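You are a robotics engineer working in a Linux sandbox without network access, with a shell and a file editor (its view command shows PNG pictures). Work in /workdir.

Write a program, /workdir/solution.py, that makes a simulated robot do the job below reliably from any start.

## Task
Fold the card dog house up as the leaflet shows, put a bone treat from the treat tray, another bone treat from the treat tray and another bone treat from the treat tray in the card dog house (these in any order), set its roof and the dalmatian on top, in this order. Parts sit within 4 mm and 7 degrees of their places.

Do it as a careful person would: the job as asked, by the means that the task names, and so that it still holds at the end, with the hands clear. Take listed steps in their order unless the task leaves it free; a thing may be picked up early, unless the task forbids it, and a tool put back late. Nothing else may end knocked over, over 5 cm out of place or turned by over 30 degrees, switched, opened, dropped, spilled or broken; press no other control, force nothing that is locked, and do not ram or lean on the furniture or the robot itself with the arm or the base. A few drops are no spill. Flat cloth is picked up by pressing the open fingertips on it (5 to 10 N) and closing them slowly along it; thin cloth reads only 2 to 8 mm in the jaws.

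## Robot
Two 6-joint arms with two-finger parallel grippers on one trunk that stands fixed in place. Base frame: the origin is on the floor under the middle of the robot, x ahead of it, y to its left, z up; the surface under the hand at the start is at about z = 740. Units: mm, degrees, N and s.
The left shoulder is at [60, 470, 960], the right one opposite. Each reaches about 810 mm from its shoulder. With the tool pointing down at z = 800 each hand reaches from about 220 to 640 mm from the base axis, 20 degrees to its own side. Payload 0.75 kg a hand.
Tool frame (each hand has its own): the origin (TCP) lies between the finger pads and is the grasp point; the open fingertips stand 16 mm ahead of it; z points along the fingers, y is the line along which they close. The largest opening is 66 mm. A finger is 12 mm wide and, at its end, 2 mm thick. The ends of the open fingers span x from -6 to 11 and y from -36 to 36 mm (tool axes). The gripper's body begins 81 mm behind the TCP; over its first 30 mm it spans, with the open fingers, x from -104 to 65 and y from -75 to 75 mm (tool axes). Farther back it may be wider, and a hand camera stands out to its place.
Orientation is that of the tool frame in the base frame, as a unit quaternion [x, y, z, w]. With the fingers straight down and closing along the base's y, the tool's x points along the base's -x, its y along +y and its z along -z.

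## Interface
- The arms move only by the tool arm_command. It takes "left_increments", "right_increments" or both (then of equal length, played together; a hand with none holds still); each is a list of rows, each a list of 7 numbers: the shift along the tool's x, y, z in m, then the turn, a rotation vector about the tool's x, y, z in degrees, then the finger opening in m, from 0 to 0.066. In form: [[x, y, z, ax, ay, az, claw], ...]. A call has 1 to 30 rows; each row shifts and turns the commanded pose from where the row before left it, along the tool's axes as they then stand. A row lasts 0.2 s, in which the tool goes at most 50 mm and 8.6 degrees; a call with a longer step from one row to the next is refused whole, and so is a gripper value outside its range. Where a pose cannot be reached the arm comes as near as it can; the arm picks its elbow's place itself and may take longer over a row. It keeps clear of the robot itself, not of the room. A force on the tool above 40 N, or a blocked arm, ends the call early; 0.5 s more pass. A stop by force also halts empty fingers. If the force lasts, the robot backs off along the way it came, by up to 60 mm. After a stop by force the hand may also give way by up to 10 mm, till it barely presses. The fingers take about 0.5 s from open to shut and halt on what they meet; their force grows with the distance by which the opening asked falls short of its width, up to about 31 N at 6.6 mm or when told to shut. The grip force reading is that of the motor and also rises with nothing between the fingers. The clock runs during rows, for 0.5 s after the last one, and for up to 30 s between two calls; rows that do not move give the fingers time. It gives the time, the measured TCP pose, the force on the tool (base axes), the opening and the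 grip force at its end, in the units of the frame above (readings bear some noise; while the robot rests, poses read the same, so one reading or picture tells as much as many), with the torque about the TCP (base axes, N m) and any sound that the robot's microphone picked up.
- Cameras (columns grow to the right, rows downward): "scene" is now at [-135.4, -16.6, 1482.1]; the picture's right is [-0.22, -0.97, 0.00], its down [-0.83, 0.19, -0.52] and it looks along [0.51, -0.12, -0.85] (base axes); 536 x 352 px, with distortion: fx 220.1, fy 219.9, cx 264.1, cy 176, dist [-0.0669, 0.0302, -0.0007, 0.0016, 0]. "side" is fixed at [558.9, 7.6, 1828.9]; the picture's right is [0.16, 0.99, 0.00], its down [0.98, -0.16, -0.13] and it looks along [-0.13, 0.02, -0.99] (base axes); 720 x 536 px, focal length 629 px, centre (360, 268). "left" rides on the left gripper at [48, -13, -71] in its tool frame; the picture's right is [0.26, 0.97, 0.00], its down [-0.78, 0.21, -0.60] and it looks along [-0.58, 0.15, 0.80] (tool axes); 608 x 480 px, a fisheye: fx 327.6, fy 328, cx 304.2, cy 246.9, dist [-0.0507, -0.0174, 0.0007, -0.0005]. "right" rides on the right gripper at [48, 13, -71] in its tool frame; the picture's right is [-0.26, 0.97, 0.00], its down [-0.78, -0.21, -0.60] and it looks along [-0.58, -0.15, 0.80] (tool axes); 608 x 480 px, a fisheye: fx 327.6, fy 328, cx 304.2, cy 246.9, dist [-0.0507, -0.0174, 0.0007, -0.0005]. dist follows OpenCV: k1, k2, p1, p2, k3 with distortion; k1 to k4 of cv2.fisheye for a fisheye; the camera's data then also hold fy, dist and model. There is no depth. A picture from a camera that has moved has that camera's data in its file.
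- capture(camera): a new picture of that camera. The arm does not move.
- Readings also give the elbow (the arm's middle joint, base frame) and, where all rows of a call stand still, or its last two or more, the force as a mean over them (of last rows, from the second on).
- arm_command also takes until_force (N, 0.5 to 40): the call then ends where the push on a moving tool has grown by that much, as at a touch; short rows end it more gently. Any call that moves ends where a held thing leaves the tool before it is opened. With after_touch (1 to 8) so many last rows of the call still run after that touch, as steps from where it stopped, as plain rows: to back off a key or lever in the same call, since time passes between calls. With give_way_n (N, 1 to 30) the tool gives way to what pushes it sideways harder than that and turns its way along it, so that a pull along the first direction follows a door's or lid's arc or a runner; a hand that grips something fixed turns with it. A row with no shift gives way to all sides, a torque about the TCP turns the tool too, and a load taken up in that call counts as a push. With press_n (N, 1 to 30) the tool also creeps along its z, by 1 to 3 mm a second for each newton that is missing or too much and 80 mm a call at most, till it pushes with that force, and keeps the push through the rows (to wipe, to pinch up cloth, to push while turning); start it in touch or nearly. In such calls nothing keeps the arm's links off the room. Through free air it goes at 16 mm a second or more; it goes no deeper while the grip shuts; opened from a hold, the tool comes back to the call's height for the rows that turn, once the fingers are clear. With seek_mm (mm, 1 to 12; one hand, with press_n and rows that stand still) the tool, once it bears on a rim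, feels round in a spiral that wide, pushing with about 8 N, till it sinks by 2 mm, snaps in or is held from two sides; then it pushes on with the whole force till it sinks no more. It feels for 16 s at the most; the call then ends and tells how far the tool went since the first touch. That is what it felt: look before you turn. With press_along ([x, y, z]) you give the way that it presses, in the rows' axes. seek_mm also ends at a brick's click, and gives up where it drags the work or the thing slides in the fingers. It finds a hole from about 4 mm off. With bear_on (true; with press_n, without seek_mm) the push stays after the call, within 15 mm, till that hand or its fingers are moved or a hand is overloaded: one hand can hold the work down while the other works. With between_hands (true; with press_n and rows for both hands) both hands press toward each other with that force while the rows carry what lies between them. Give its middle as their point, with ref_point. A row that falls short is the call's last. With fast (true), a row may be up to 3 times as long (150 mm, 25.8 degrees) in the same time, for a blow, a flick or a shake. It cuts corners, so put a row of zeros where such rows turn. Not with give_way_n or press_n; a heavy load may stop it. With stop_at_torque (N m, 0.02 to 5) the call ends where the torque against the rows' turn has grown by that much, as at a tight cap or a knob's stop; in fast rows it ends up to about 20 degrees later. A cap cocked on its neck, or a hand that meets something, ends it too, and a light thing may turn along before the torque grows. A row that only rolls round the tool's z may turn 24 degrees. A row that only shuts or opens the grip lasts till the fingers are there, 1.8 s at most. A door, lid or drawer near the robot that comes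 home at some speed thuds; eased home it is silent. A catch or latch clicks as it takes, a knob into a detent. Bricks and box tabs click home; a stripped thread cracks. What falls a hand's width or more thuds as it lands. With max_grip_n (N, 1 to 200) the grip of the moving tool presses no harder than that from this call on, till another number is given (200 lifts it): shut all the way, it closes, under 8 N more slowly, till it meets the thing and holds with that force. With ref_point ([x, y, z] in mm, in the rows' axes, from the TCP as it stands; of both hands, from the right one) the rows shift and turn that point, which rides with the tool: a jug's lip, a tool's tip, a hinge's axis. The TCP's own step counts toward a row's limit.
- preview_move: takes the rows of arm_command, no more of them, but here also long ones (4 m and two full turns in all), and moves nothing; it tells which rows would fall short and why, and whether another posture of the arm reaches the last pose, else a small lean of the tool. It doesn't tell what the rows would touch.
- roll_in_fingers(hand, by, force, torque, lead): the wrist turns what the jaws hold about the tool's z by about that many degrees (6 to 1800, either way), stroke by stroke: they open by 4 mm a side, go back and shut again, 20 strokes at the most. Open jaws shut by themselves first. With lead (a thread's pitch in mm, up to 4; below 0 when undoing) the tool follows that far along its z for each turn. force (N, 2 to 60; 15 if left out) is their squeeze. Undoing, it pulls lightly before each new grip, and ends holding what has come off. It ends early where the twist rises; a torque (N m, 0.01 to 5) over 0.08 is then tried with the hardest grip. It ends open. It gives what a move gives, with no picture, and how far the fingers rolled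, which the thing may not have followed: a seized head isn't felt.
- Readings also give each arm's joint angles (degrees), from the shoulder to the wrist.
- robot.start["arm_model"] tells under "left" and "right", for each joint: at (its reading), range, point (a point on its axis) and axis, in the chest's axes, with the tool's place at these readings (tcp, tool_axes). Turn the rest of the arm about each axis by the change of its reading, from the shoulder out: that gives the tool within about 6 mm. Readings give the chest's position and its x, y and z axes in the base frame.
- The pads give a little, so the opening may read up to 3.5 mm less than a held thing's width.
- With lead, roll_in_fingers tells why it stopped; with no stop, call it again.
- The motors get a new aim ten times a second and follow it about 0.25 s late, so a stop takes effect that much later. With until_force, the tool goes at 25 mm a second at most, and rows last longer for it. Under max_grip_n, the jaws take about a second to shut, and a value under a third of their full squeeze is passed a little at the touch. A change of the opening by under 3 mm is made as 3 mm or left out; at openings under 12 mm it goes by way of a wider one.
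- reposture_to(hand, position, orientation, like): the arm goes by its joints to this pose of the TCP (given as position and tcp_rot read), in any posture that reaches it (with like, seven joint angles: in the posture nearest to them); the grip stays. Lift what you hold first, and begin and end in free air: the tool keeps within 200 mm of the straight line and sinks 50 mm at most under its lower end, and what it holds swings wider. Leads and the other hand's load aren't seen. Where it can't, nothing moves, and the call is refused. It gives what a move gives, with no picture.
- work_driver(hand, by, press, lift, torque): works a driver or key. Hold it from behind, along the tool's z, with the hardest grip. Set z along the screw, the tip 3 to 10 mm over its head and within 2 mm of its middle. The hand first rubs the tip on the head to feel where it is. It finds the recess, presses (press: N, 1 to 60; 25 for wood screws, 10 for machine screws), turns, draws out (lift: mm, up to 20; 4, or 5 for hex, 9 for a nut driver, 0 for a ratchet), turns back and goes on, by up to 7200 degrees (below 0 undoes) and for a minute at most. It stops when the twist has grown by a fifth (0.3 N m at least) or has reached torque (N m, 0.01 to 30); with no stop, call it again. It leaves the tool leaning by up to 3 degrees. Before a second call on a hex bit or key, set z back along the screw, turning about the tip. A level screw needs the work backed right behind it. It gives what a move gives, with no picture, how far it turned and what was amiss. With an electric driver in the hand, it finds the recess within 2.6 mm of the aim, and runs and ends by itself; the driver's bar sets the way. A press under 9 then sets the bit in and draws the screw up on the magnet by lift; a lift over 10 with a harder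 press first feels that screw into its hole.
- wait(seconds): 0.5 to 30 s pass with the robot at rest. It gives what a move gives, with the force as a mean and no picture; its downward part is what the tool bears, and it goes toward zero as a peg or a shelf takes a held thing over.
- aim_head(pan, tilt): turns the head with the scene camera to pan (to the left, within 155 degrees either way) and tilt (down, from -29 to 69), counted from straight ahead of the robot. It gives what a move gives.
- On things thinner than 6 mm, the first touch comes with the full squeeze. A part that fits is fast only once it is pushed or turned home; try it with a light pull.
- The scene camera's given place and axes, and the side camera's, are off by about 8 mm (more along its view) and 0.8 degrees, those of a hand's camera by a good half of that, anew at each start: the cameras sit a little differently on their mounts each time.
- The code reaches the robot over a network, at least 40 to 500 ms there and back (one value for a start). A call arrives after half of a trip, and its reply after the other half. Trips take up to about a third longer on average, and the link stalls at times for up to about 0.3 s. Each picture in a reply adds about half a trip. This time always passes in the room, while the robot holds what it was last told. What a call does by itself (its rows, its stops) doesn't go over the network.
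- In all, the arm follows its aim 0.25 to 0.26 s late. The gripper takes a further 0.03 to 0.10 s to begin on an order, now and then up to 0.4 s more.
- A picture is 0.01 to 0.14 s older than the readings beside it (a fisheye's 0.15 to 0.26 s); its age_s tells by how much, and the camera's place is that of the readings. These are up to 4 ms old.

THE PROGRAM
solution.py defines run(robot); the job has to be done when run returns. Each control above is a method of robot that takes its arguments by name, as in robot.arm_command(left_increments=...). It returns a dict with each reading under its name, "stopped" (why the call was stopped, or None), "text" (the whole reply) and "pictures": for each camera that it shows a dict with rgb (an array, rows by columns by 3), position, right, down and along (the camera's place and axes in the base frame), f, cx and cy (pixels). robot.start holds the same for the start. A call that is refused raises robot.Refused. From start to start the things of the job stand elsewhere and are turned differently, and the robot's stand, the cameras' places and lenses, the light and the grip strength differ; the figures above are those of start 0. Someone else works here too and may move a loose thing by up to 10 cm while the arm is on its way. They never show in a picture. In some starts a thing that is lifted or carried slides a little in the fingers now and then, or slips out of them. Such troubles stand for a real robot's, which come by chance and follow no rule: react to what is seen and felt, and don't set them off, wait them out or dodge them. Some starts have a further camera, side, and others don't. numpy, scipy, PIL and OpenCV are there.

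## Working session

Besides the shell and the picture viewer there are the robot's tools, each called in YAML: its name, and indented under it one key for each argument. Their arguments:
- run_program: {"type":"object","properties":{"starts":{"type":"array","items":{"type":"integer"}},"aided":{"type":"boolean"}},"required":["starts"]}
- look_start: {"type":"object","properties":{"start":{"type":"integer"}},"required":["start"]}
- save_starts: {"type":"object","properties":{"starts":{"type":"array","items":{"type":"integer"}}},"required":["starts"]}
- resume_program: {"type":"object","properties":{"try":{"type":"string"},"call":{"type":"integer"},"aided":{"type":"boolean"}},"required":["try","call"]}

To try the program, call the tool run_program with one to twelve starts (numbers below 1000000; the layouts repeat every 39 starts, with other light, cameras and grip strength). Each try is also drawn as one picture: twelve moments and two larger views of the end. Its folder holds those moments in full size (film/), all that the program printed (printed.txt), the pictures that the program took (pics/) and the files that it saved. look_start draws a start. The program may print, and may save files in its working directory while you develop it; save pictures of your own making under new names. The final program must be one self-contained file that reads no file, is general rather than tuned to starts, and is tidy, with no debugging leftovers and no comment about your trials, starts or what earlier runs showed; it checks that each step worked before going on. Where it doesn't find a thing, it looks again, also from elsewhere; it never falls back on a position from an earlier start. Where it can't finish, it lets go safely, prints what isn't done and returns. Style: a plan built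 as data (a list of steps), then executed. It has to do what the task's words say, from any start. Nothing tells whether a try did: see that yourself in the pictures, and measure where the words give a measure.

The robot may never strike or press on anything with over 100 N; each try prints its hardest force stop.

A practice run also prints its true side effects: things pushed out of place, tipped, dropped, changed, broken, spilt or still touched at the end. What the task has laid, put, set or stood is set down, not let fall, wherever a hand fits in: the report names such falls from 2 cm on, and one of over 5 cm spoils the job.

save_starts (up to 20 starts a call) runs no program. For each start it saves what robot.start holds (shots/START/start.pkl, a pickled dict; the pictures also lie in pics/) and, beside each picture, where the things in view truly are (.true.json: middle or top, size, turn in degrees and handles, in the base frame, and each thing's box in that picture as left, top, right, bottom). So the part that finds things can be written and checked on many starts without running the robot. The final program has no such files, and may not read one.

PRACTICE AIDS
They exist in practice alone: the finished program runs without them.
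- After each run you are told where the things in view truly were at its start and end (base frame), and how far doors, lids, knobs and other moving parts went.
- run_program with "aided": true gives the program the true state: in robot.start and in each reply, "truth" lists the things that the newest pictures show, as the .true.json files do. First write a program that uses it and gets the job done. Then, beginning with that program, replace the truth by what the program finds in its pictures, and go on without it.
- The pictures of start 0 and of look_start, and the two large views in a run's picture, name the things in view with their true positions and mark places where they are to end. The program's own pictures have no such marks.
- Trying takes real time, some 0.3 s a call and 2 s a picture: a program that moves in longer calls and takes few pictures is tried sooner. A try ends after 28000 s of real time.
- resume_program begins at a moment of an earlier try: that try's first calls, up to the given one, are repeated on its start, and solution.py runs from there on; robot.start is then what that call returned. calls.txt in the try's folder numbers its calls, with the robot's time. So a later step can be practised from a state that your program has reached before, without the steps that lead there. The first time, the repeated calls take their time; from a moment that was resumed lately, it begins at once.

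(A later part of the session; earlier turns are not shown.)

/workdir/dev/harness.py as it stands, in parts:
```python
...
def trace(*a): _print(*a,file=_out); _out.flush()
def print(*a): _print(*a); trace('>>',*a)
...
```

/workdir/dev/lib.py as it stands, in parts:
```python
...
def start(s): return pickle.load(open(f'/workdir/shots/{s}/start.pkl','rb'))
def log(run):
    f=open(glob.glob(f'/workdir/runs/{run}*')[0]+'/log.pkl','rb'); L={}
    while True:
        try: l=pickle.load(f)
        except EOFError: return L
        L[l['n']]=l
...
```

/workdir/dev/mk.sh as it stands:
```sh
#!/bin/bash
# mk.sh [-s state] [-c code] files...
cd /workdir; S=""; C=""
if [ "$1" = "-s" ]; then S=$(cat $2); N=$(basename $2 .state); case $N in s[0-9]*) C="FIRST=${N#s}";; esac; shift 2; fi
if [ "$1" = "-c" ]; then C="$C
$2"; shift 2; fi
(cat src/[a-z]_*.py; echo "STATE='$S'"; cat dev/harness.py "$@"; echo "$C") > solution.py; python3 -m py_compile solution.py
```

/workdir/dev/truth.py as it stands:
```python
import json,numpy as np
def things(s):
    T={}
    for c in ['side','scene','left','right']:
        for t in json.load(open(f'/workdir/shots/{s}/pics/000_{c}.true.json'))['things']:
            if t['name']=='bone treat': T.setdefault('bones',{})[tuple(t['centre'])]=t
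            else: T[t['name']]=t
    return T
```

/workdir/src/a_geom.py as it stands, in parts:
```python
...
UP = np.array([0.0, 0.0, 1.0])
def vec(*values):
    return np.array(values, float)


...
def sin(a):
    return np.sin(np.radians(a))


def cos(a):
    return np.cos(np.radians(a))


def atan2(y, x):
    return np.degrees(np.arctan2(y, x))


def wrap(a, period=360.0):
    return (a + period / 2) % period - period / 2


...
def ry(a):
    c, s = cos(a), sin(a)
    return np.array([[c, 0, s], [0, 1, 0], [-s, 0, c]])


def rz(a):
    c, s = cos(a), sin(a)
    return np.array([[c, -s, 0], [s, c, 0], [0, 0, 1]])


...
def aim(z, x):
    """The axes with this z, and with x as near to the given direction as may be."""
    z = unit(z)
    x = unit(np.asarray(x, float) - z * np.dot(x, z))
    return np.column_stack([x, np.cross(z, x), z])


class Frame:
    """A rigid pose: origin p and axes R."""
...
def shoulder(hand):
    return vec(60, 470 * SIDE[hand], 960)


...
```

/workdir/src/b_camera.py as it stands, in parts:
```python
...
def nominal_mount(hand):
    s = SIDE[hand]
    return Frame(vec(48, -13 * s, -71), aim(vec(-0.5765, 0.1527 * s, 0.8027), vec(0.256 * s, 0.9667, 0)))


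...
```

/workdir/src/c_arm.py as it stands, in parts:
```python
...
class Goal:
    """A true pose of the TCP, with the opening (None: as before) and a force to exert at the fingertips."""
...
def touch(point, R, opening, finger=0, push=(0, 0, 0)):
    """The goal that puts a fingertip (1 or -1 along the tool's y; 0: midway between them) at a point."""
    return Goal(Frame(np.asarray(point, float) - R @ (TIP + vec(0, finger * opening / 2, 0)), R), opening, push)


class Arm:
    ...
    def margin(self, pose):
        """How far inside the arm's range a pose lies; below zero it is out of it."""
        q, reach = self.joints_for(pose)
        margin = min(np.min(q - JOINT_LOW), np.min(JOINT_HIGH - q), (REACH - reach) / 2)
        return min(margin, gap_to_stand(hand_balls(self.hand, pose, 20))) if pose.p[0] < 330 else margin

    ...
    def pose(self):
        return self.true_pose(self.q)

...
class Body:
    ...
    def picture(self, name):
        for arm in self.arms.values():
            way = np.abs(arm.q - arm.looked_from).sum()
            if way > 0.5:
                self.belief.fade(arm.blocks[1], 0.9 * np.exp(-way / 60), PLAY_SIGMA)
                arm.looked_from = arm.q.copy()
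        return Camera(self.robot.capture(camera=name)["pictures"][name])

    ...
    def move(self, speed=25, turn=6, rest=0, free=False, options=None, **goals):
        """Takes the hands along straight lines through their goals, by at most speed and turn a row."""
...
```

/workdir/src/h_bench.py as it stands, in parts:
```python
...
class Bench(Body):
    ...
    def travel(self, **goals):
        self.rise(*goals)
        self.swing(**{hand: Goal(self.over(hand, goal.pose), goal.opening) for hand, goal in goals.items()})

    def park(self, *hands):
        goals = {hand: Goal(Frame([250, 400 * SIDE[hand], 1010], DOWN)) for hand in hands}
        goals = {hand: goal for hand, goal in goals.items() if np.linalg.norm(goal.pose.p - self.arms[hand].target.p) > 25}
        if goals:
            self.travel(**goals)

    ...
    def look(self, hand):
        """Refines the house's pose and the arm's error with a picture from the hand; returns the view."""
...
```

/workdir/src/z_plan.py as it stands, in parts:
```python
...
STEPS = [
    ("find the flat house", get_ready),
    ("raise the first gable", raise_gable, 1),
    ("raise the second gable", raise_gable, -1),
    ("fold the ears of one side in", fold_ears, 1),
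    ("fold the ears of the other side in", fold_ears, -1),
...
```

run_program:
  starts: [0,1,28]
  aided: true

```text
start 0: the program ran to its end; ended at 732 s after 314 calls; force stops 0; side effects: none; picture: runs/033_start0/film.png
truly, at the start (base frame, mm): card dog house middle [463.0, 38.0, 741.0], turned 120.0 degrees; bone treat middle [433.0, 399.0, 753.0], turned 82.0 degrees; card dog house inside top [460.0, 36.0, 742.0], turned 120.0 degrees; bone treat middle [492.0, 379.0, 753.0], turned 75.0 degrees; bone treat middle [551.0, 358.0, 753.0], turned 68.0 degrees; red dog house roof middle [518.0, -329.0, 792.0], turned -129.0 degrees; stamped dalmatian middle [379.0, -254.0, 804.0], turned -85.0 degrees; card dog house right inner wall middle [386.0, 170.0, 741.0], turned to -0.0 degrees (shut 90.0, open 0.0); card dog house right wall top middle [400.0, 146.0, 741.0], turned to -0.0 degrees (shut 90.0, open 0.0); card dog house right outer wall middle [414.0, 121.0, 741.0], turned to 0.0 degrees (shut 90.0, open 0.0); card dog house right front ear middle [486.0, 158.0, 741.0], turned to 0.0 degrees (shut 90.0, open 0.0); card dog house right back ear middle [347.0, 77.0, 741.0], turned to 0.0 degrees (shut 90.0, open 0.0); card dog house back gable middle [379.0, -12.0, 741.0], turned to -0.0 degrees (shut 90.0, open 0.0); treat tray middle [492.0, 379.0, 746.0], turned 75.0 degrees; card dog house left back ear middle [441.0, -83.0, 741.0], turned to 0.0 degrees (shut 90.0, open 0.0); card dog house front gable middle [548.0, 87.0, 741.0], turned to -0.0 degrees (shut 90.0, open 0.0)
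truly, at the end (base frame, mm): card dog house middle [438.0, 54.0, 741.0], turned -88.0 degrees; bone treat middle [433.0, 399.0, 753.0], turned 82.0 degrees; card dog house inside top [442.0, 54.0, 742.0], turned -88.0 degrees; bone treat middle [492.0, 379.0, 753.0], turned 75.0 degrees; bone treat middle [551.0, 358.0, 753.0], turned 68.0 degrees; red dog house roof middle [518.0, -329.0, 792.0], turned -129.0 degrees; stamped dalmatian middle [379.0, -254.0, 804.0], turned -85.0 degrees; treat tray middle [492.0, 379.0, 746.0], turned 75.0 degrees; roof holder middle [457.0, -247.0, 754.0], turned -85.0 degrees; card dog house left wall top middle [436.0, 123.0, 793.0], turned to 90.4 degrees (shut 90.0, open 0.0); card dog house left front ear middle [405.0, 122.0, 766.0], turned to 89.5 degrees (shut 90.0, open 0.0); card dog house left outer wall middle [436.0, 125.0, 767.0], turned to 89.5 degrees (shut 90.0, open 0.0); card dog house left inner wall middle [436.0, 121.0, 767.0], turned to 90.1 degrees (shut 90.0, open 0.0); card dog house left back ear middle [468.0, 124.0, 766.0], turned to 89.5 degrees (shut 90.0, open 0.0); card dog house front gable middle [382.0, 52.0, 783.0], turned to 89.2 degrees (shut 90.0, open 0.0)
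truly, parts that move: card dog house right inner wall turns from 90 (shut) to 0 (open) degrees: -0 at the start, -0.1 to 104.3 on the way, 90.4 at the end; card dog house right wall top turns from 90 (shut) to 0 (open) degrees: -0 at the start, -0 to 102.5 on the way, 89.6 at the end; card dog house right outer wall turns from 90 (shut) to 0 (open) degrees: 0 at the start, -0.2 to 90.5 on the way, 89.5 at the end; card dog house right front ear turns from 90 (shut) to 0 (open) degrees: 0 at the start, -27.5 to 146.8 on the way, 89.5 at the end; card dog house right back ear turns from 90 (shut) to 0 (open) degrees: 0 at the start, -26.1 to 139.8 on the way, 89.5 at the end; card dog house back gable turns from 90 (shut) to 0 (open) degrees: -0 at the start, -0 to 151.7 on the way, 88.9 at the end; card dog house left back ear turns from 90 (shut) to 0 (open) degrees: 0 at the start, -26.1 to 147.9 on the way, 89.5 at the end; card dog house front gable turns from 90 (shut) to 0 (open) degrees: -0 at the start, -0 to 152.7 on the way, 89.2 at the end
All steps are done.

start 1: the program ran to its end; ended at 662 s after 319 calls; force stops 0; side effects: none; picture: runs/033_start1/film.png
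truly, at the start (base frame, mm): card dog house middle [448.0, -68.0, 741.0], turned -53.0 degrees; bone treat middle [406.0, 225.0, 753.0], turned 121.0 degrees; card dog house inside top [451.0, -65.0, 742.0], turned -53.0 degrees; bone treat middle [465.0, 246.0, 753.0], turned 114.0 degrees; bone treat middle [523.0, 267.0, 753.0], turned 107.0 degrees; red dog house roof middle [476.0, -308.0, 792.0], turned 70.0 degrees; stamped dalmatian middle [301.0, -401.0, 804.0], turned -84.0 degrees; card dog house front gable middle [370.0, -126.0, 741.0], turned to -0.0 degrees (shut 90.0, open 0.0); card dog house right front ear middle [439.0, -190.0, 741.0], turned to -0.0 degrees (shut 90.0, open 0.0); card dog house right outer wall middle [506.0, -145.0, 741.0], turned to 0.0 degrees (shut 90.0, open 0.0); card dog house left front ear middle [328.0, -42.0, 741.0], turned to -0.0 degrees (shut 90.0, open 0.0); card dog house right wall top middle [523.0, -168.0, 741.0], turned to -0.0 degrees (shut 90.0, open 0.0); card dog house left inner wall middle [356.0, 55.0, 741.0], turned to -0.0 degrees (shut 90.0, open 0.0); card dog house right inner wall middle [540.0, -190.0, 741.0], turned to -0.0 degrees (shut 90.0, open 0.0); card dog house left wall top middle [373.0, 33.0, 741.0], turned to -0.0 degrees (shut 90.0, open 0.0); card dog house left outer wall middle [390.0, 10.0, 741.0], turned to 0.0 degrees (shut 90.0, open 0.0)
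truly, at the end (base frame, mm): card dog house middle [352.0, -23.0, 741.0], turned 94.0 degrees; bone treat middle [410.0, 233.0, 753.0], turned 120.0 degrees; card dog house inside top [348.0, -23.0, 742.0], turned 94.0 degrees; bone treat middle [468.0, 254.0, 753.0], turned 113.0 degrees; bone treat middle [527.0, 274.0, 753.0], turned 106.0 degrees; red dog house roof middle [475.0, -307.0, 792.0], turned 70.0 degrees; stamped dalmatian middle [301.0, -401.0, 804.0], turned -84.0 degrees; roof holder middle [379.0, -392.0, 754.0], turned -84.0 degrees; treat tray middle [468.0, 254.0, 746.0], turned 113.0 degrees; card dog house left wall top middle [357.0, -91.0, 793.0], turned to 89.4 degrees (shut 90.0, open 0.0); card dog house left back ear middle [326.0, -93.0, 765.0], turned to 89.5 degrees (shut 90.0, open 0.0); card dog house left outer wall middle [357.0, -93.0, 767.0], turned to 89.5 degrees (shut 90.0, open 0.0); card dog house left inner wall middle [357.0, -88.0, 768.0], turned to 89.9 degrees (shut 90.0, open 0.0); card dog house left front ear middle [388.0, -89.0, 765.0], turned to 89.5 degrees (shut 90.0, open 0.0); card dog house right wall top middle [347.0, 46.0, 793.0], turned to 89.7 degrees (shut 90.0, open 0.0); card dog house right back ear middle [316.0, 44.0, 765.0], turned to 89.5 degrees (shut 90.0, open 0.0)
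truly, parts that move: card dog house front gable turns from 90 (shut) to 0 (open) degrees: -0 at the start, -0 to 151.7 on the way, 90.1 at the end; card dog house right front ear turns from 90 (shut) to 0 (open) degrees: -0 at the start, -26.1 to 152.4 on the way, 89.5 at the end; card dog house right outer wall turns from 90 (shut) to 0 (open) degrees: 0 at the start, -0.1 to 90.5 on the way, 89.5 at the end; card dog house left front ear turns from 90 (shut) to 0 (open) degrees: -0 at the start, -26.1 to 139.9 on the way, 89.5 at the end; card dog house right wall top turns from 90 (shut) to 0 (open) degrees: -0 at the start, -0 to 100.4 on the way, 89.7 at the end; card dog house left inner wall turns from 90 (shut) to 0 (open) degrees: -0 at the start, -0.1 to 95.6 on the way, 89.9 at the end; card dog house right inner wall turns from 90 (shut) to 0 (open) degrees: -0 at the start, -0 to 96.3 on the way, 89.7 at the end; card dog house left wall top turns from 90 (shut) to 0 (open) degrees: -0 at the start, -0 to 103.4 on the way, 89.4 at the end
All steps are done.

start 28: the program ran to its end; ended at 780 s after 367 calls; force stops 0; side effects: none; picture: runs/033_start28/film.png
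truly, at the start (base frame, mm): card dog house middle [330.0, 157.0, 741.0], turned -85.0 degrees; bone treat middle [389.0, 459.0, 753.0], turned 165.0 degrees; card dog house inside top [334.0, 158.0, 742.0], turned -85.0 degrees; bone treat middle [409.0, 518.0, 753.0], turned 158.0 degrees; bone treat middle [369.0, 401.0, 753.0], turned 172.0 degrees; red dog house roof middle [429.0, -165.0, 792.0], turned -78.0 degrees; stamped dalmatian middle [286.0, -251.0, 804.0], turned -66.0 degrees; card dog house right inner wall middle [342.0, 5.0, 741.0], turned to -0.0 degrees (shut 90.0, open 0.0); card dog house right wall top middle [340.0, 32.0, 741.0], turned to -0.0 degrees (shut 90.0, open 0.0); card dog house right front ear middle [257.0, 58.0, 741.0], turned to 0.0 degrees (shut 90.0, open 0.0); card dog house right outer wall middle [338.0, 61.0, 741.0], turned to 0.0 degrees (shut 90.0, open 0.0); card dog house right back ear middle [418.0, 71.0, 741.0], turned to 0.0 degrees (shut 90.0, open 0.0); card dog house front gable middle [232.0, 149.0, 741.0], turned to -0.0 degrees (shut 90.0, open 0.0); treat tray middle [389.0, 459.0, 746.0], turned 165.0 degrees; card dog house back gable middle [427.0, 165.0, 741.0], turned to -0.0 degrees (shut 90.0, open 0.0); roof holder middle [357.0, -219.0, 754.0], turned -66.0 degrees
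truly, at the end (base frame, mm): card dog house middle [362.0, 104.0, 741.0], turned -88.0 degrees; bone treat middle [389.0, 459.0, 753.0], turned 165.0 degrees; card dog house inside top [366.0, 105.0, 742.0], turned -88.0 degrees; bone treat middle [409.0, 518.0, 753.0], turned 158.0 degrees; bone treat middle [369.0, 401.0, 753.0], turned 172.0 degrees; red dog house roof middle [429.0, -165.0, 792.0], turned -78.0 degrees; stamped dalmatian middle [286.0, -251.0, 804.0], turned -66.0 degrees; treat tray middle [389.0, 459.0, 746.0], turned 165.0 degrees; card dog house left wall top middle [361.0, 173.0, 793.0], turned to 89.2 degrees (shut 90.0, open 0.0); roof holder middle [357.0, -219.0, 754.0], turned -66.0 degrees; card dog house left front ear middle [329.0, 172.0, 766.0], turned to 89.5 degrees (shut 90.0, open 0.0); card dog house left outer wall middle [361.0, 175.0, 767.0], turned to 89.5 degrees (shut 90.0, open 0.0); card dog house left inner wall middle [361.0, 171.0, 768.0], turned to 90.8 degrees (shut 90.0, open 0.0); card dog house left back ear middle [392.0, 174.0, 766.0], turned to 89.5 degrees (shut 90.0, open 0.0); card dog house front gable middle [306.0, 103.0, 783.0], turned to 89.1 degrees (shut 90.0, open 0.0); card dog house back gable middle [419.0, 106.0, 783.0], turned to 89.6 degrees (shut 90.0, open 0.0)
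truly, parts that move: card dog house right inner wall turns from 90 (shut) to 0 (open) degrees: -0 at the start, -0.3 to 99.7 on the way, 90 at the end; card dog house right wall top turns from 90 (shut) to 0 (open) degrees: -0 at the start, -0.4 to 92.1 on the way, 89.2 at the end; card dog house right front ear turns from 90 (shut) to 0 (open) degrees: 0 at the start, -27.5 to 147.3 on the way, 89.5 at the end; card dog house right outer wall turns from 90 (shut) to 0 (open) degrees: 0 at the start, -2.7 to 90 on the way, 89.5 at the end; card dog house right back ear turns from 90 (shut) to 0 (open) degrees: 0 at the start, -31.7 to 139.8 on the way, 89.5 at the end; card dog house front gable turns from 90 (shut) to 0 (open) degrees: -0 at the start, -0 to 152.5 on the way, 89.1 at the end; card dog house back gable turns from 90 (shut) to 0 (open) degrees: -0 at the start, -0 to 154 on the way, 89.6 at the end; card dog house left front ear turns from 90 (shut) to 0 (open) degrees: -0 at the start, -27.5 to 140.5 on the way, 89.5 at the end
All steps are done.
```

```bash
cd /workdir; for r in runs/033*; do echo $r; cat $r/trace.txt; done
```

```text
runs/033_start0
MARK s0 0
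 #6 survey [445.8  30.5 -57.3] q0.93 room 185 edge 222 err [-17.2  -7.5   2.7] 
STEP 0 find the flat house True calls 6 clock None real 7
MARK s1 6
 #7 survey [447.5  31.4 -59. ] q0.97 room 187 edge 222 err [-15.5  -6.6   1. ] 
  way (40, 84, (20, 4)) [447.5  31.4 -59. ] [434.  48.  10.]
 #18 survey [420.5  50.1  -3.4] q0.97 room 203 edge 230 err [-9.5 -3.9  0.6] 
  way (60, 98, (6, 4)) [420.5  50.1  -3.4] [420.5  50.1  10. ]
 #28 survey [427.7  51.1   7.6] q0.97 room 203 edge 230 err [-9.3 -2.9  0.6] 
  #45 measure ('gable', 1) 6.1 [4.] err [-8.  -4.1  0.4] g+ 4/2
  #56 measure ('gable', 1) 7.5 [58.] err [-6.1 -3.9 -0.5] g+ 58/57 e-- 0/3 o- 0/3 t- -0/2 TILT 3
  #62 measure ('gable', 1) 7.9 [91.5] err [-6.1 -2.9  0.5] e-+ 0/-13 e++ -0/-13 t- -0/2
  #62 measure ('gable', 1) 10.4 [91.5] err [-8.5 -4.9  1. ] e-+ 0/-13 e++ -0/-13 t- -0/2
STEP 1 raise the first gable True calls 64 clock 148.1 real 152
MARK s2 64
 #66 survey [426.5  52.4   8. ] q0.91 room 204 edge 230 err [-8.5 -2.6  0. ] 
  way ('left', 1, 1, -20) [426.5  52.4   8. ] [426.5  52.4 190. ]
 #76 survey [ 430.9   53.6 -170.5] q0.92 room 206 edge 230 err [-8.1 -2.4  0.5] 
  #97 measure ('gable', -1) 10.3 [60.] err [-7.5 -2.5  0.4] g- 60/59
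  #103 measure ('gable', -1) 6.5 [94.5] err [-8.5 -0.5  1.4] g- 94/91 e-- 0/-12 e+- -0/-12
  #103 measure ('gable', -1) 8.7 [90.] err [-8.4 -5.4  0.5] e-- 0/-12 e+- -0/-12
STEP 2 raise the second gable True calls 105 clock 257.4 real 121
MARK s3 105
 #107 survey [ 432.2   50.9 -171.8] q0.91 room 203 edge 230 err [-7.8 -2.1  0.2] 
  way ('left', -1, 1, -20) [ 432.2   50.9 -171.8] [ 432.2   50.9 -270. ]
 #116 survey [432.8  50.3  91. ] q0.88 room 202 edge 230 err [-6.2 -2.7 -0. ] 
  #138 measure ('ear', 1, -1) 1.4 [90.] err [-5.3 -1.5  0.3] 
  #138 measure ('ear', 1, -1) 1.4 [88.] err [-3.9 -2.9  1. ] 
  #161 measure ('ear', 1, 1) 3.7 [80.] err [-7.2 -5.9  1.2] e++ 80/83
  #161 measure ('ear', 1, 1) 3.7 [82.] err [-7.4 -3.   0.3] e++ 82/83
STEP 3 fold the ears of one side in True calls 161 clock None real 145
MARK s4 161
 #163 survey [431.8  51.9  93. ] q0.91 room 203 edge 230 err [-6.2 -2.1  1. ] e++ 82/83
  way ('left', -1, 1, -20) [431.8  51.9  93. ] [431.8  51.9 270. ]
 #173 survey [433.2  53.5 -90.8] q0.93 room 206 edge 230 err [-6.8 -1.5  0.2] 
  #196 measure ('ear', -1, 1) -0.5 [90.] err [-5.4 -0.6 -0.4] g- 87/89 g+ 87/90 e-+ 90/87 e++ 88/83
  #196 measure ('ear', -1, 1) 1.5 [86.] err [-5.8 -2.8  0. ] g- 87/89 e-+ 86/87 e++ 88/83
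  #218 measure ('ear', -1, -1) 2.7 [78.] err [-7.8 -5.   0.1] e-- 78/83 e-+ 87/87 e++ 88/83
  #218 measure ('ear', -1, -1) 3.3 [82.] err [-7.5 -2.1 -0.3] e-- 82/83 e-+ 87/87 e++ 88/83
STEP 4 fold the ears of the other side in True calls 218 clock None real 146
MARK s5 218
 #220 survey [432.8  55.8 -89.8] q0.97 room 206 edge 230 err [-7.2 -1.2  0.2] e-- 82/83 e-+ 86/87
  #241 measure ('outer', -1) 7.2 [55.   7.2  4.8] err [-6.6 -0.9  0.2] e-- 85/87 e-+ 88/87 e++ 88/83 o- 55/54 t- 7/7 i- 5/6
   #245 stopped stopped in row 10 (left hand): the held thing left the tool; the commanded pose is now the measured one
   #258 heard click, click
STEP 5 raise one wall and lock it over its ears True calls 262 clock 614.8 real 103
MARK s6 262
 #264 survey [433.9  55.7 -90.1] q0.92 room 205 edge 230 err [-5.1  0.7 -1.1] 
  way ('left', -1, 1, -20) [433.9  55.7 -90.1] [ 433.9   55.7 -270. ]
 #274 survey [434.4  54.5  92. ] q0.97 room 206 edge 230 err [-5.6 -2.5  1. ] e++ 88/83
  #295 measure ('outer', 1) -3.2 [90. 27. 18.] err [-7.9 -0.5 -0.2] o+ 90/56 t+ 27/8 i+ 18/7
   #299 stopped stopped in row 8 (left hand): the held thing left the tool; the commanded pose is now the measured one
   #309 heard click, click
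STEP 6 raise the other wall and lock it over its ears True calls 313 clock 727.7 real 127
>> All steps are done.
MARK end 314
runs/033_start1
MARK s0 0
 #6 survey [445.7 -73.6 -53.1] q0.96 room 160 edge 218 err [-2.3 -5.6 -0.1] 
STEP 0 find the flat house True calls 6 clock None real 6
MARK s1 6
 #7 survey [445.7 -73.6 -53.1] q0.96 room 162 edge 218 err [-2.3 -5.6 -0.1] 
  way (70, 84, (20, 4)) [445.7 -73.6 -53.1] [386. -48.  10.]
 #17 survey [386.3 -43.4   6.9] q0.98 room 185 edge 222 err [ 0.3 -1.4 -0.1] 
  way (100, 84, (6, 4)) [386.3 -43.4   6.9] [362. -32.  10.]
 #27 survey [365.2 -32.5  11. ] q0.98 room 196 edge 222 err [0.2 0.5 0. ] 
  #44 measure ('gable', 1) 12.6 [18.] err [-0.6 -0.5 -0.4] g+ 18/21
  #55 measure ('gable', 1) 16.4 [60.] err [-1.2  0.4 -0.2] g+ 60/59
  #61 measure ('gable', 1) 4.9 [93.] err [-2.2  2.4  0.8] g+ 93/91 e-+ 0/-12 e++ -0/-12
  #61 measure ('gable', 1) 7.8 [91.5] err [-1.5 -0.3  0. ] e-+ 0/-12 e++ -0/-12
STEP 1 raise the first gable True calls 63 clock 128.9 real 142
MARK s2 63
 #65 survey [364.8 -36.4  10.3] q0.94 room 192 edge 218 err [ 0.8 -1.4 -0.7] 
  way ('right', 1, -1, 0) [364.8 -36.4  10.3] [362. -32. 190.]
 #76 survey [ 367.8  -34.6 -170.9] q0.92 room 194 edge 222 err [-0.2  0.4  0.1] e++ 1/-12
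  #95 measure ('gable', -1) 12.7 [22.] err [-0.8  0.7 -0. ] g- 22/20 e++ 1/-12
  #106 measure ('gable', -1) 12.6 [60.] err [-0.7  0.6 -0.2] g- 60/59 e++ 1/-12
  #112 measure ('gable', -1) 6.9 [91.5] err [-0.7  0.6 -0.2] e-- 0/-12 e+- -0/-12 e++ 1/-12
  #112 measure ('gable', -1) 7.1 [91.5] err [-0.4 -0.  -0.3] e-- 0/-12 e+- -0/-12 e++ 1/-12
STEP 2 raise the second gable True calls 114 clock 246.3 real 136
MARK s3 114
 #116 survey [ 366.7  -35.6 -171.4] q0.88 room 193 edge 218 err [-0.3  0.4 -0.4] e++ 1/-12
  way ('right', 1, -1, 0) [ 366.7  -35.6 -171.4] [ 362.  -32. -270.]
 #126 survey [361.3 -27.5  94.4] q0.85 room 201 edge 218 err [ 3.3  0.5 -0.6] e-- -0/-12
  #150 measure ('ear', 1, -1) 1.0 [86.] err [ 3.7 -3.6  0.3] e-- -1/-12 e+- 86/91 e++ 1/-12
  #150 measure ('ear', 1, -1) 2.3 [92.] err [ 1.9  1.  -0.3] e-- -1/-12 e++ 1/-12
  #171 measure ('ear', 1, 1) 1.3 [84.] err [ 1.9 -1.3 -2.3] e++ 84/85
  #171 measure ('ear', 1, 1) 2.2 [84.] err [-0.  -0.6 -1.3] e++ 84/85
STEP 3 fold the ears of one side in True calls 171 clock None real 136
MARK s4 171
 #173 survey [352.1 -25.3  96.9] q0.97 room 196 edge 222 err [ 2.1  0.7 -0.1] e-- -1/-12
  way ('right', 1, 1, 0) [352.1 -25.3  96.9] [362. -32. 270.]
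 #183 survey [357.8 -27.8 -90.7] q0.95 room 202 edge 218 err [0.8 1.2 0.3] e-- -1/-12 e++ 84/85
  #205 measure ('ear', -1, 1) 1.5 [82.] err [ 3.8 -4.1  0.2] g- 87/89 e-- -4/-12 e-+ 82/89 e++ 90/85
  #205 measure ('ear', -1, 1) 1.6 [90.] err [ 1.2 -0.2 -0.3] g- 87/89 e++ 90/85
  #227 measure ('ear', -1, -1) 3.2 [82.] err [ 3.8 -2.  -0.4] e-- 82/83 e++ 90/85
  #227 measure ('ear', -1, -1) 3.4 [84.] err [ 1.4  0.1 -0.6] e-- 84/83 e++ 90/85
STEP 4 fold the ears of the other side in True calls 227 clock None real 133
MARK s5 227
 #229 survey [352.6 -25.4 -90.1] q0.98 room 205 edge 222 err [ 1.6  0.6 -0.1] e++ 90/85
  #246 measure ('outer', -1) 5.5 [50. 15. 10.] err [-0.6  0.7 -0.5] e-- 85/87 e++ 89/85 o- 50/56 t- 15/7 i- 10/6
   #250 stopped stopped in row 9 (left hand): the held thing left the tool; the commanded pose is now the measured one
   #263 heard click, click
STEP 5 raise one wall and lock it over its ears True calls 267 clock 558.6 real 88
MARK s6 267
 #269 survey [351.5 -26.2 -90.2] q0.98 room 203 edge 218 err [ 3.5  1.8 -1.2] e++ 89/85
  way ('right', 1, 1, 0) [351.5 -26.2 -90.2] [ 362.  -24. -270.]
 #279 survey [356.9 -23.   93.4] q0.90 room 203 edge 218 err [ 2.9 -0.   0.4] 
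  #299 measure ('outer', 1) -3.8 [90. 27. 18.] err [-1.3 -0.  -0.4] o+ 90/57 t+ 27/7 i+ 18/6
   #303 stopped stopped in row 9 (left hand): the held thing left the tool; the commanded pose is now the measured one
   #314 heard click, click
STEP 6 raise the other wall and lock it over its ears True calls 318 clock 657.8 real 119
>> All steps are done.
MARK end 319
runs/033_start28
MARK s0 0
 #6 survey [315.8 155.4 -85.2] q0.91 room 210 edge 210 err [-14.2  -1.6  -0.2] 
STEP 0 find the flat house True calls 6 clock None real 11
MARK s1 6
 #7 survey [315.9 156.4  94.7] q0.91 room 209 edge 210 err [-14.1  -0.6  -0.3] 
  way (100, 84, (6, 20)) [315.9 156.4  94.7] [362. 104.  10.]
 #18 survey [352.6 105.3  24.1] q0.93 room 197 edge 210 err [-13.4  -3.7   0.1] 
  way (70, 84, (6, 4)) [352.6 105.3  24.1] [362. 104.  10.]
 #29 survey [360.9 108.    7.3] q0.95 room 195 edge 210 err [-11.1  -1.   -0.7] 
  #45 measure ('gable', 1) 11.1 [16.] err [-10.6   2.   -0. ] g+ 16/8
  #58 measure ('gable', 1) 15.3 [62.] err [-10.6   1.1  -0.4] g+ 62/60
  #64 measure ('gable', 1) 11.0 [93.] err [-10.6   1.1  -0.4] g+ 93/91 e-+ -0/-13 e++ -0/-13
  #64 measure ('gable', 1) 10.1 [91.5] err [-11.9  -2.   -0. ] e-+ -0/-13 e++ -0/-13
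STEP 1 raise the first gable True calls 66 clock 147.4 real 161
MARK s2 66
 #68 survey [359.8 105.7   6.9] q0.88 room 193 edge 210 err [-12.2  -0.3  -0.1] e-+ -0/-13
  way ('left', 1, -1, 0) [359.8 105.7   6.9] [ 362.  112. -170.]
 #79 survey [ 367.8  111.2 -169.4] q0.79 room 192 edge 210 err [-12.2   0.2  -0.4] 
  #98 measure ('gable', -1) 8.1 [30.] err [-11.6   4.9   2.1] g- 30/22
  #110 measure ('gable', -1) 16.6 [60.] err [-10.9   2.2   0.4] g- 60/59
  #116 measure ('gable', -1) 10.4 [94.5] err [-10.9   2.2   0.4] g- 94/92 e-- 0/-16 e-+ -0/-13 e+- -0/-16
  #116 measure ('gable', -1) 9.9 [91.5] err [-10.7  -1.5   0.7] e-- 0/-16 e-+ -0/-13 e+- -0/-16
STEP 2 raise the second gable True calls 118 clock 271.2 real 148
MARK s3 118
 #120 survey [ 370.9  106.6 -170.5] q0.68 room 189 edge 210 err [-10.1   0.6  -0.5] 
  way ('left', -1, 1, 0) [ 370.9  106.6 -170.5] [ 362.  120. -270.]
 #129 survey [360.9 124.6  89.6] q0.84 room 191 edge 210 err [-9.1  1.6 -0.4] 
  #153 measure ('ear', 1, -1) 2.1 [84.] err [-8.2 -1.1 -0.8] g- 93/90 e+- 84/88
  #153 measure ('ear', 1, -1) 1.5 [88.] err [-7.3  0.6  0.2] 
  #175 measure ('ear', 1, 1) 3.2 [82.] err [-10.7   1.3   0.6] e-+ -0/-13 e++ 82/83
  #175 measure ('ear', 1, 1) 3.4 [84.] err [-10.8   1.4   0.4] e-+ -0/-13 e++ 84/83
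STEP 3 fold the ears of one side in True calls 175 clock None real 138
MARK s4 175
 #177 survey [360.4 125.1  90.6] q0.91 room 192 edge 210 err [-9.6  2.1  0.6] e++ 84/83
  way ('left', -1, 1, 0) [360.4 125.1  90.6] [362. 112. 270.]
 #187 survey [364.3 114.5 -91.4] q0.97 room 190 edge 210 err [-8.7  1.5 -0.4] e-+ -1/-13
  #211 measure ('ear', -1, 1) 1.2 [82.] err [-8.9 -2.8 -0. ] g+ 87/89 e-+ 82/88 e+- 87/88 e++ 90/83
  #211 measure ('ear', -1, 1) 1.1 [86.] err [-8.3  0.6 -0.3] e-+ 86/88 e+- 87/88 e++ 90/83
  #233 measure ('ear', -1, -1) 3.2 [82.] err [-8.8 -0.2 -0.8] e-- 82/82 e-+ 85/88 e++ 90/83
  #233 measure ('ear', -1, -1) 3.1 [82.] err [-9.7  1.  -0.6] e-- 82/82 e-+ 85/88 e++ 90/83
STEP 4 fold the ears of the other side in True calls 233 clock None real 134
MARK s5 233
 #235 survey [363.8 116.4 -90.4] q0.97 room 194 edge 210 err [-9.2  1.4 -0.4] e-- 82/82 e-+ 85/88
  #255 measure ('outer', -1) 4.2 [0. 0. 0.] err [-10.6   2.2   0.7] e-- 83/82 e-+ 85/88 e++ 89/83
  #268 measure ('outer', -1) 10.8 [0. 0. 0.] err [-10.2   0.8   0.4] e-- 83/82 e-+ 85/88 e++ 89/83
  #278 measure ('outer', -1) 6.1 [0. 0. 0.] err [-11.1   2.    0.2] e-- 83/82 e-+ 85/88 e++ 89/83
  #291 measure ('outer', -1) 6.3 [50. 15. 10.] err [-10.4   1.   -0.3] e-- 83/87 e-+ 85/88 e++ 88/83 o- 50/56 t- 15/7 i- 10/6
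   #295 stopped stopped in row 8 (left hand): the held thing left the tool; the commanded pose is now the measured one
   #308 heard click, click
STEP 5 raise one wall and lock it over its ears True calls 312 clock 668.0 real 183
MARK s6 312
 #314 survey [369.7 113.6 -92.5] q0.86 room 185 edge 210 err [-4.3  2.6 -2.5] 
  way ('left', -1, 1, 0) [369.7 113.6 -92.5] [ 362.  112. -270.]
 #324 survey [358.8 113.   90.9] q0.96 room 195 edge 210 err [-9.2 -0.  -0.1] e++ 88/83
  #345 measure ('outer', 1) 2.3 [50. 15. 10.] err [-11.2   3.   -0.5] o+ 50/55 t+ 15/7 i+ 10/7
   #349 stopped stopped in row 8 (left hand): the held thing left the tool; the commanded pose is now the measured one
   #362 heard click, click
STEP 6 raise the other wall and lock it over its ears True calls 366 clock 776.2 real 131
>> All steps are done.
MARK end 367
```

```bash
cd /workdir/dev && cat > moved.py <<'EOF'
from lib import *
L=log(sys.argv[1]); last={}
for n,l in L.items():
    for t in l['truth']:
        if t['name'] in('treat tray','red dog house roof','roof holder','stamped dalmatian'):
            c=np.r_[t['centre'],t['yaw']]
            if t['name'] in last and np.abs(c-last[t['name']][1]).max()>1.5: print(t['name'],last[t['name']],'->',n,c,l['tag'])
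            if t['name'] not in last or np.abs(c-last[t['name']][1]).max()>1.5: last[t['name']]=(n,c)
            last[t['name']]=(n,last[t['name']][1])
EOF
python3 moved.py 033_start1/ 2>&1 | tail; python3 moved.py 033_start1; python3 -c "
from lib import *
print(things(1)['treat tray']); print(things(1)['roof holder'] if 'roof holder' in things(1) else '')"
```

```text
Traceback (most recent call last):
  File "/workdir/dev/moved.py", line 2, in <module>
    L=log(sys.argv[1]); last={}
  File "/workdir/dev/lib.py", line 11, in log
    f=open(glob.glob(f'/workdir/runs/{run}*')[0]+'/log.pkl','rb'); L={}
FileNotFoundError: [Errno 2] No such file or directory: '/workdir/runs/033_start1/film/log.pkl'
treat tray (116, array([465., 246., 746., 114.])) -> 126 [467. 248. 746. 114.] ['present', 'bring', 'survey']
treat tray (173, array([467., 248., 746., 114.])) -> 183 [462. 252. 746. 111.] ['present', 'bring', 'survey']
treat tray (269, array([462., 252., 746., 111.])) -> 279 [468. 254. 746. 113.] ['present', 'bring', 'survey']Traceback (most recent call last):
  File "<string>", line 3, in <module>
    print(things(1)['treat tray']); print(things(1)['roof holder'] if 'roof holder' in things(1) else '')
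          ~~~~~~~~~^^^^^^^^^^^^^^
KeyError: 'treat tray'
```

```bash
cd /workdir/dev && python3 - <<'EOF'
from lib import *
L=log('033_start0'); l=L[max(L)]
for n in (6,max(L)):
  for t in L[n]['truth']:
    if 'wall' not in t['name'] and 'ear' not in t['name']: print({k:v for k,v in t.items() if k!='box'})
EOF
cat roof0.py dog0.py; ls ../runs/028_start6/pics | head -30
```

```text
{'name': 'card dog house', 'centre': [463.0, 38.0, 741.0], 'size': [141.0, 112.0, 2.0], 'yaw': 120.0, 'tilt': 0, 'foot_top_z': [740.0, 742.0]}
{'name': 'bone treat', 'centre': [433.0, 399.0, 753.0], 'size': [53.0, 25.0, 17.0], 'yaw': 82.0, 'tilt': 0, 'foot_top_z': [745.0, 762.0]}
{'name': 'card dog house inside', 'top': [460.0, 36.0, 742.0], 'size': [102.0, 86.0], 'yaw': 120.0}
{'name': 'bone treat', 'centre': [492.0, 379.0, 753.0], 'size': [53.0, 25.0, 17.0], 'yaw': 75.0, 'tilt': 0, 'foot_top_z': [745.0, 762.0]}
{'name': 'bone treat', 'centre': [551.0, 358.0, 753.0], 'size': [53.0, 25.0, 17.0], 'yaw': 68.0, 'tilt': 0, 'foot_top_z': [745.0, 762.0]}
{'name': 'red dog house roof', 'centre': [518.0, -329.0, 792.0], 'size': [164.0, 127.0, 88.0], 'yaw': -129.0, 'tilt': 7, 'foot_top_z': [740.0, 844.0]}
{'name': 'stamped dalmatian', 'centre': [379.0, -254.0, 804.0], 'size': [70.0, 2.0, 96.0], 'yaw': -85.0, 'tilt': 1, 'foot_top_z': [755.0, 853.0]}
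{'name': 'treat tray', 'centre': [492.0, 379.0, 746.0], 'size': [130.0, 210.0, 12.0], 'yaw': 75.0, 'tilt': 0, 'foot_top_z': [740.0, 752.0]}
{'name': 'roof holder', 'centre': [457.0, -247.0, 754.0], 'size': [186.0, 210.0, 28.0], 'yaw': -85.0, 'tilt': 0, 'foot_top_z': [740.0, 768.0]}
{'name': 'card dog house', 'centre': [438.0, 54.0, 741.0], 'size': [141.0, 112.0, 2.0], 'yaw': -88.0, 'tilt': 0, 'foot_top_z': [740.0, 742.0]}
{'name': 'bone treat', 'centre': [433.0, 399.0, 753.0], 'size': [53.0, 25.0, 17.0], 'yaw': 82.0, 'tilt': 0, 'foot_top_z': [745.0, 762.0]}
{'name': 'card dog house inside', 'top': [442.0, 54.0, 742.0], 'size': [102.0, 86.0], 'yaw': -88.0}
{'name': 'bone treat', 'centre': [492.0, 379.0, 753.0], 'size': [53.0, 25.0, 17.0], 'yaw': 75.0, 'tilt': 0, 'foot_top_z': [745.0, 762.0]}
{'name': 'bone treat', 'centre': [551.0, 358.0, 753.0], 'size': [53.0, 25.0, 17.0], 'yaw': 68.0, 'tilt': 0, 'foot_top_z': [745.0, 762.0]}
{'name': 'red dog house roof', 'centre': [518.0, -329.0, 792.0], 'size': [164.0, 127.0, 88.0], 'yaw': -129.0, 'tilt': 7, 'foot_top_z': [740.0, 844.0]}
{'name': 'stamped dalmatian', 'centre': [379.0, -254.0, 804.0], 'size': [70.0, 2.0, 96.0], 'yaw': -85.0, 'tilt': 1, 'foot_top_z': [755.0, 853.0]}
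{'name': 'card dog house front gable', 'centre': [382.0, 52.0, 783.0], 'moves': 'turns', 'axis': [-0.03, 1.0, 0.0], 'pivot': [382.0, 52.0, 741.0], 'now': 89.2, 'shut_open': [90.0, 0.0]}
from lib import *
LL={l['n']:l for l in log('028')}
def cam(l,b=None):
    b=b or l['belief']; h=l['cam']; q,mp,mR,w=l['arms'][h]
    a=Arm.__new__(Arm); a.hand=h; a.blocks=[h+' error',h+' play']; a.belief=b
    return Camera(l['pic']).at(a.true_pose(q)@Frame(mp,mR))
def redness(c):
    r,g=c.layer('red'),c.layer('green'); return 200*(r-g)/(r+g+8)
ns=[309,313,317,321,325,329]
C=[cam(LL[n]) for n in ns]
def model(W,sl,Ly):
    P,T,O=[],[],[]
    for s in ENDS:
        d=vec(s*cos(sl),0,-sin(sl)); n=vec(s*sin(sl),0,cos(sl)); l=W/cos(sl)
        for y in np.linspace(-55,55,20): P.append(d*l+[0,y,0]); T.append([0,1,0]); O.append((d,n))
        for e in ENDS:
            for u in np.linspace(5,92,18): P.append(d*u+[0,e*Ly,0]); T.append(d); O.append((vec(0,e,0),n))
    return np.array(P),np.array(T),np.array([o[0] for o in O]),np.array([o[1] for o in O])
def frame(x): return Frame(x[:3],rot([x[3],x[4],0])@rz(x[5]))
x=np.r_[438,-321,816,0,5,-23,81,34.3,61.5,np.zeros(6*len(ns))]
for span in (20,14,10,6,4,3):
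    M=[]
    P,T,O,N=model(*x[6:9]); F=frame(x)
    for k,c0 in enumerate(C):
        c=c0.at(c0.pose.nudged(x[9+6*k:15+6*k]))
        uv,n=c.across(F(P),T@F.R.T,O@F.R.T); steps,lines=scan(uv,n,span)
        off,st=summit(-slope(redness(c),lines)*sample(c.layer('roof'),lines-3*n[:,None]),steps)
        ok=(st>8)&(np.sum(unit(c.pose.p-F(P))*(N@F.R.T),1)>.15)&(sample(c.layer('grey'),uv+n*(off[:,None]+3))>45)
        M.append((ok,uv+n*off[:,None],n))
    def res(x):
        P=frame(x)(model(*x[6:9])[0]); out=[]
        for k,(ok,seen,n) in enumerate(M):
            c=C[k].at(C[k].pose.nudged(x[9+6*k:15+6*k])); out.append(np.sum((c.project(P)-seen)*n,1)[ok])
        return np.r_[np.concatenate(out),x[9:]/np.tile([1.2,1.2,1,.3,.3,.3],len(ns))]
    x=least_squares(res,x,loss='cauchy',f_scale=span/4).x; r=res(x)[:-36]
    print(span,len(r),np.median(np.abs(r)).round(2),x[:9])
print(x[9:].reshape(-1,6)); F=frame(x)
C=[c.at(c.pose.nudged(x[9+6*k:15+6*k])) for k,c in enumerate(C)]
def rect(c,F,U,V,f):
    u,v=np.meshgrid(U,V); return sample(c.rgb,c.project(F(f(u,v))))
ims=[]
U,V=np.arange(-35,35,.16),np.arange(32,-8,-.16)
for c in C+[cam(LL[341])]:
    s=np.sign(F.inv()(c.pose.p)[0])
    im=rect(c,F,U,V,lambda u,v:np.stack([s*2+0*u,u,v],-1)); im=(255*(im/255.)**.7).astype(np.uint8)
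    for g in range(-30,31,10): im[::4,int((g+35)/.16)]=0
    for g in range(0,31,10): im[int((32-g)/.16),::4]=0
    ims.append(im)
U,V=np.arange(-35,35,.16),np.arange(20,-20,-.16)
for zz in (22,25):
    im=rect(C[0],F,U,V,lambda u,v:np.stack([v,u,zz+0*u],-1)); im=(255*(im/255.)**.7).astype(np.uint8)
    for g in range(-30,31,10): im[::4,int((g+35)/.16)]=0
    for g in range(-10,11,10): im[int((20-g)/.16),::4]=0
    ims.append(im)
show(ims,3)
pickle.dump((x,[(c.pose.p,c.pose.R) for c in C]),open('/tmp/roof.pkl','wb'))
from lib import *
LL={l['n']:l for l in log('028')}
def cam(l,b=None):
    b=b or l['belief']; h=l['cam']; q,mp,mR,w=l['arms'][h]
    a=Arm.__new__(Arm); a.hand=h; a.blocks=[h+' error',h+' play']; a.belief=b
    return Camera(l['pic']).at(a.true_pose(q)@Frame(mp,mR))
F=Frame(vec(289,-365,804),rz(-99))
ims=[]; k=.2
for n in (337,341,345,349,317,333):
    c=cam(LL[n]); s=np.sign(F.inv()(c.pose.p)[1])
    u,v=np.meshgrid(np.arange(-45,45,k),np.arange(55,-55,-k))
    im=sample(c.rgb,c.project(F(np.stack([u,s+0*u,v],-1))))
    for g in range(-40,41,10): im[::4,int((g+45)/k)]=0,0,255
    for g in range(-50,51,10): im[int((55-g)/k),::4]=0,0,255
    ims.append(im)
show(ims[:3],3)
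358_left.json
358_left.png
363_right.json
363_right.png
368_right.json
368_right.png
372_right.json
372_right.png
376_right.json
376_right.png
380_right.json
380_right.png
385_right.json
385_right.png
389_right.json
389_right.png
393_right.json
393_right.png
397_right.json
397_right.png
401_right.json
401_right.png
406_right.json
406_right.png
```

```bash
cd /workdir && cat >> src/f_room.py <<'EOF'


def viewpoint(target, azimuth, lean, distance):
    """The pose whose camera sees a target between the open fingertips, from that azimuth and distance."""
    R = rz(azimuth) @ ry(lean) @ aim(-UP, [1, 0, 0])
    return Frame(target - R @ (vec(48, 0, -71) + distance * vec(-sin(20), 0, cos(20))), R)
EOF
cat > dev/x3.py <<'EOF'
def pictures(bench):
    T=bench.robot.truth; b=bench
    bones=[t for t in b.robot.start['truth'] if t['name']=='bone treat'] or [t for t in b.robot.now if t['name']=='bone treat']
    def shot(h,pose,low=False):
        if b.arms[h].margin(pose)<0: trace('skip',pose.p); return
        b.travel(**{h:Goal(pose,66)})
        if low: b.move(**{h:Goal(pose,66)})
        b.picture(h)
    def az(h,p): return atan2(*(shoulder(h)-p)[1::-1])
    tray=np.array(T['treat tray']['centre'],float); roof=T['red dog house roof']; dog=T['stamped dalmatian']; H=b.house.pose.p
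    shot('left',viewpoint(H,az('left',H),0,260)); b.look('left')
    shot('left',viewpoint(tray,az('left',tray),-5,240))
    t=bones[0]; p=np.array(t['centre'],float); y=az('left',p); y=y+wrap(t['yaw']-y,180)
    shot('left',touch(p+35*UP,rz(y)@aim(-UP,[1,0,0]),66).pose,True)
    b.park('left')
    shot('right',viewpoint(H,az('right',H),0,260)); b.look('right')
    p=np.array(roof['centre'],float); y=az('right',p); 
    shot('right',viewpoint(p,y,-5,270)); y=y+wrap(roof['yaw']+90-y,180)
    shot('right',touch(p+85*UP,rz(y)@aim(-UP,[1,0,0]),66).pose,True)
    p=np.array(dog['centre'],float); y=dog['yaw']-90
    shot('right',viewpoint(p,180,15,250)); shot('right',viewpoint(p,y,20,200),True)
    shot('right',touch(p+65*UP,rz(dog['yaw'])@aim(-UP,[1,0,0]),66).pose,True)
STEPS[1:]=[('test',pictures)]
EOF
cd dev; python3 -c "
from lib import *
P=viewpoint(vec(0,0,0),0,20,200); print(P.p,P.R,P@nominal_mount('right').p if 0 else P(nominal_mount('right').p))"; cd ..; dev/mk.sh dev/x3.py
```

```text
[ 59.2   0.  102.9] [[ 0.9  0.  -0.3]
 [ 0.  -1.   0. ]
 [-0.3  0.  -0.9]] [128.6 -13.  153.2]
```

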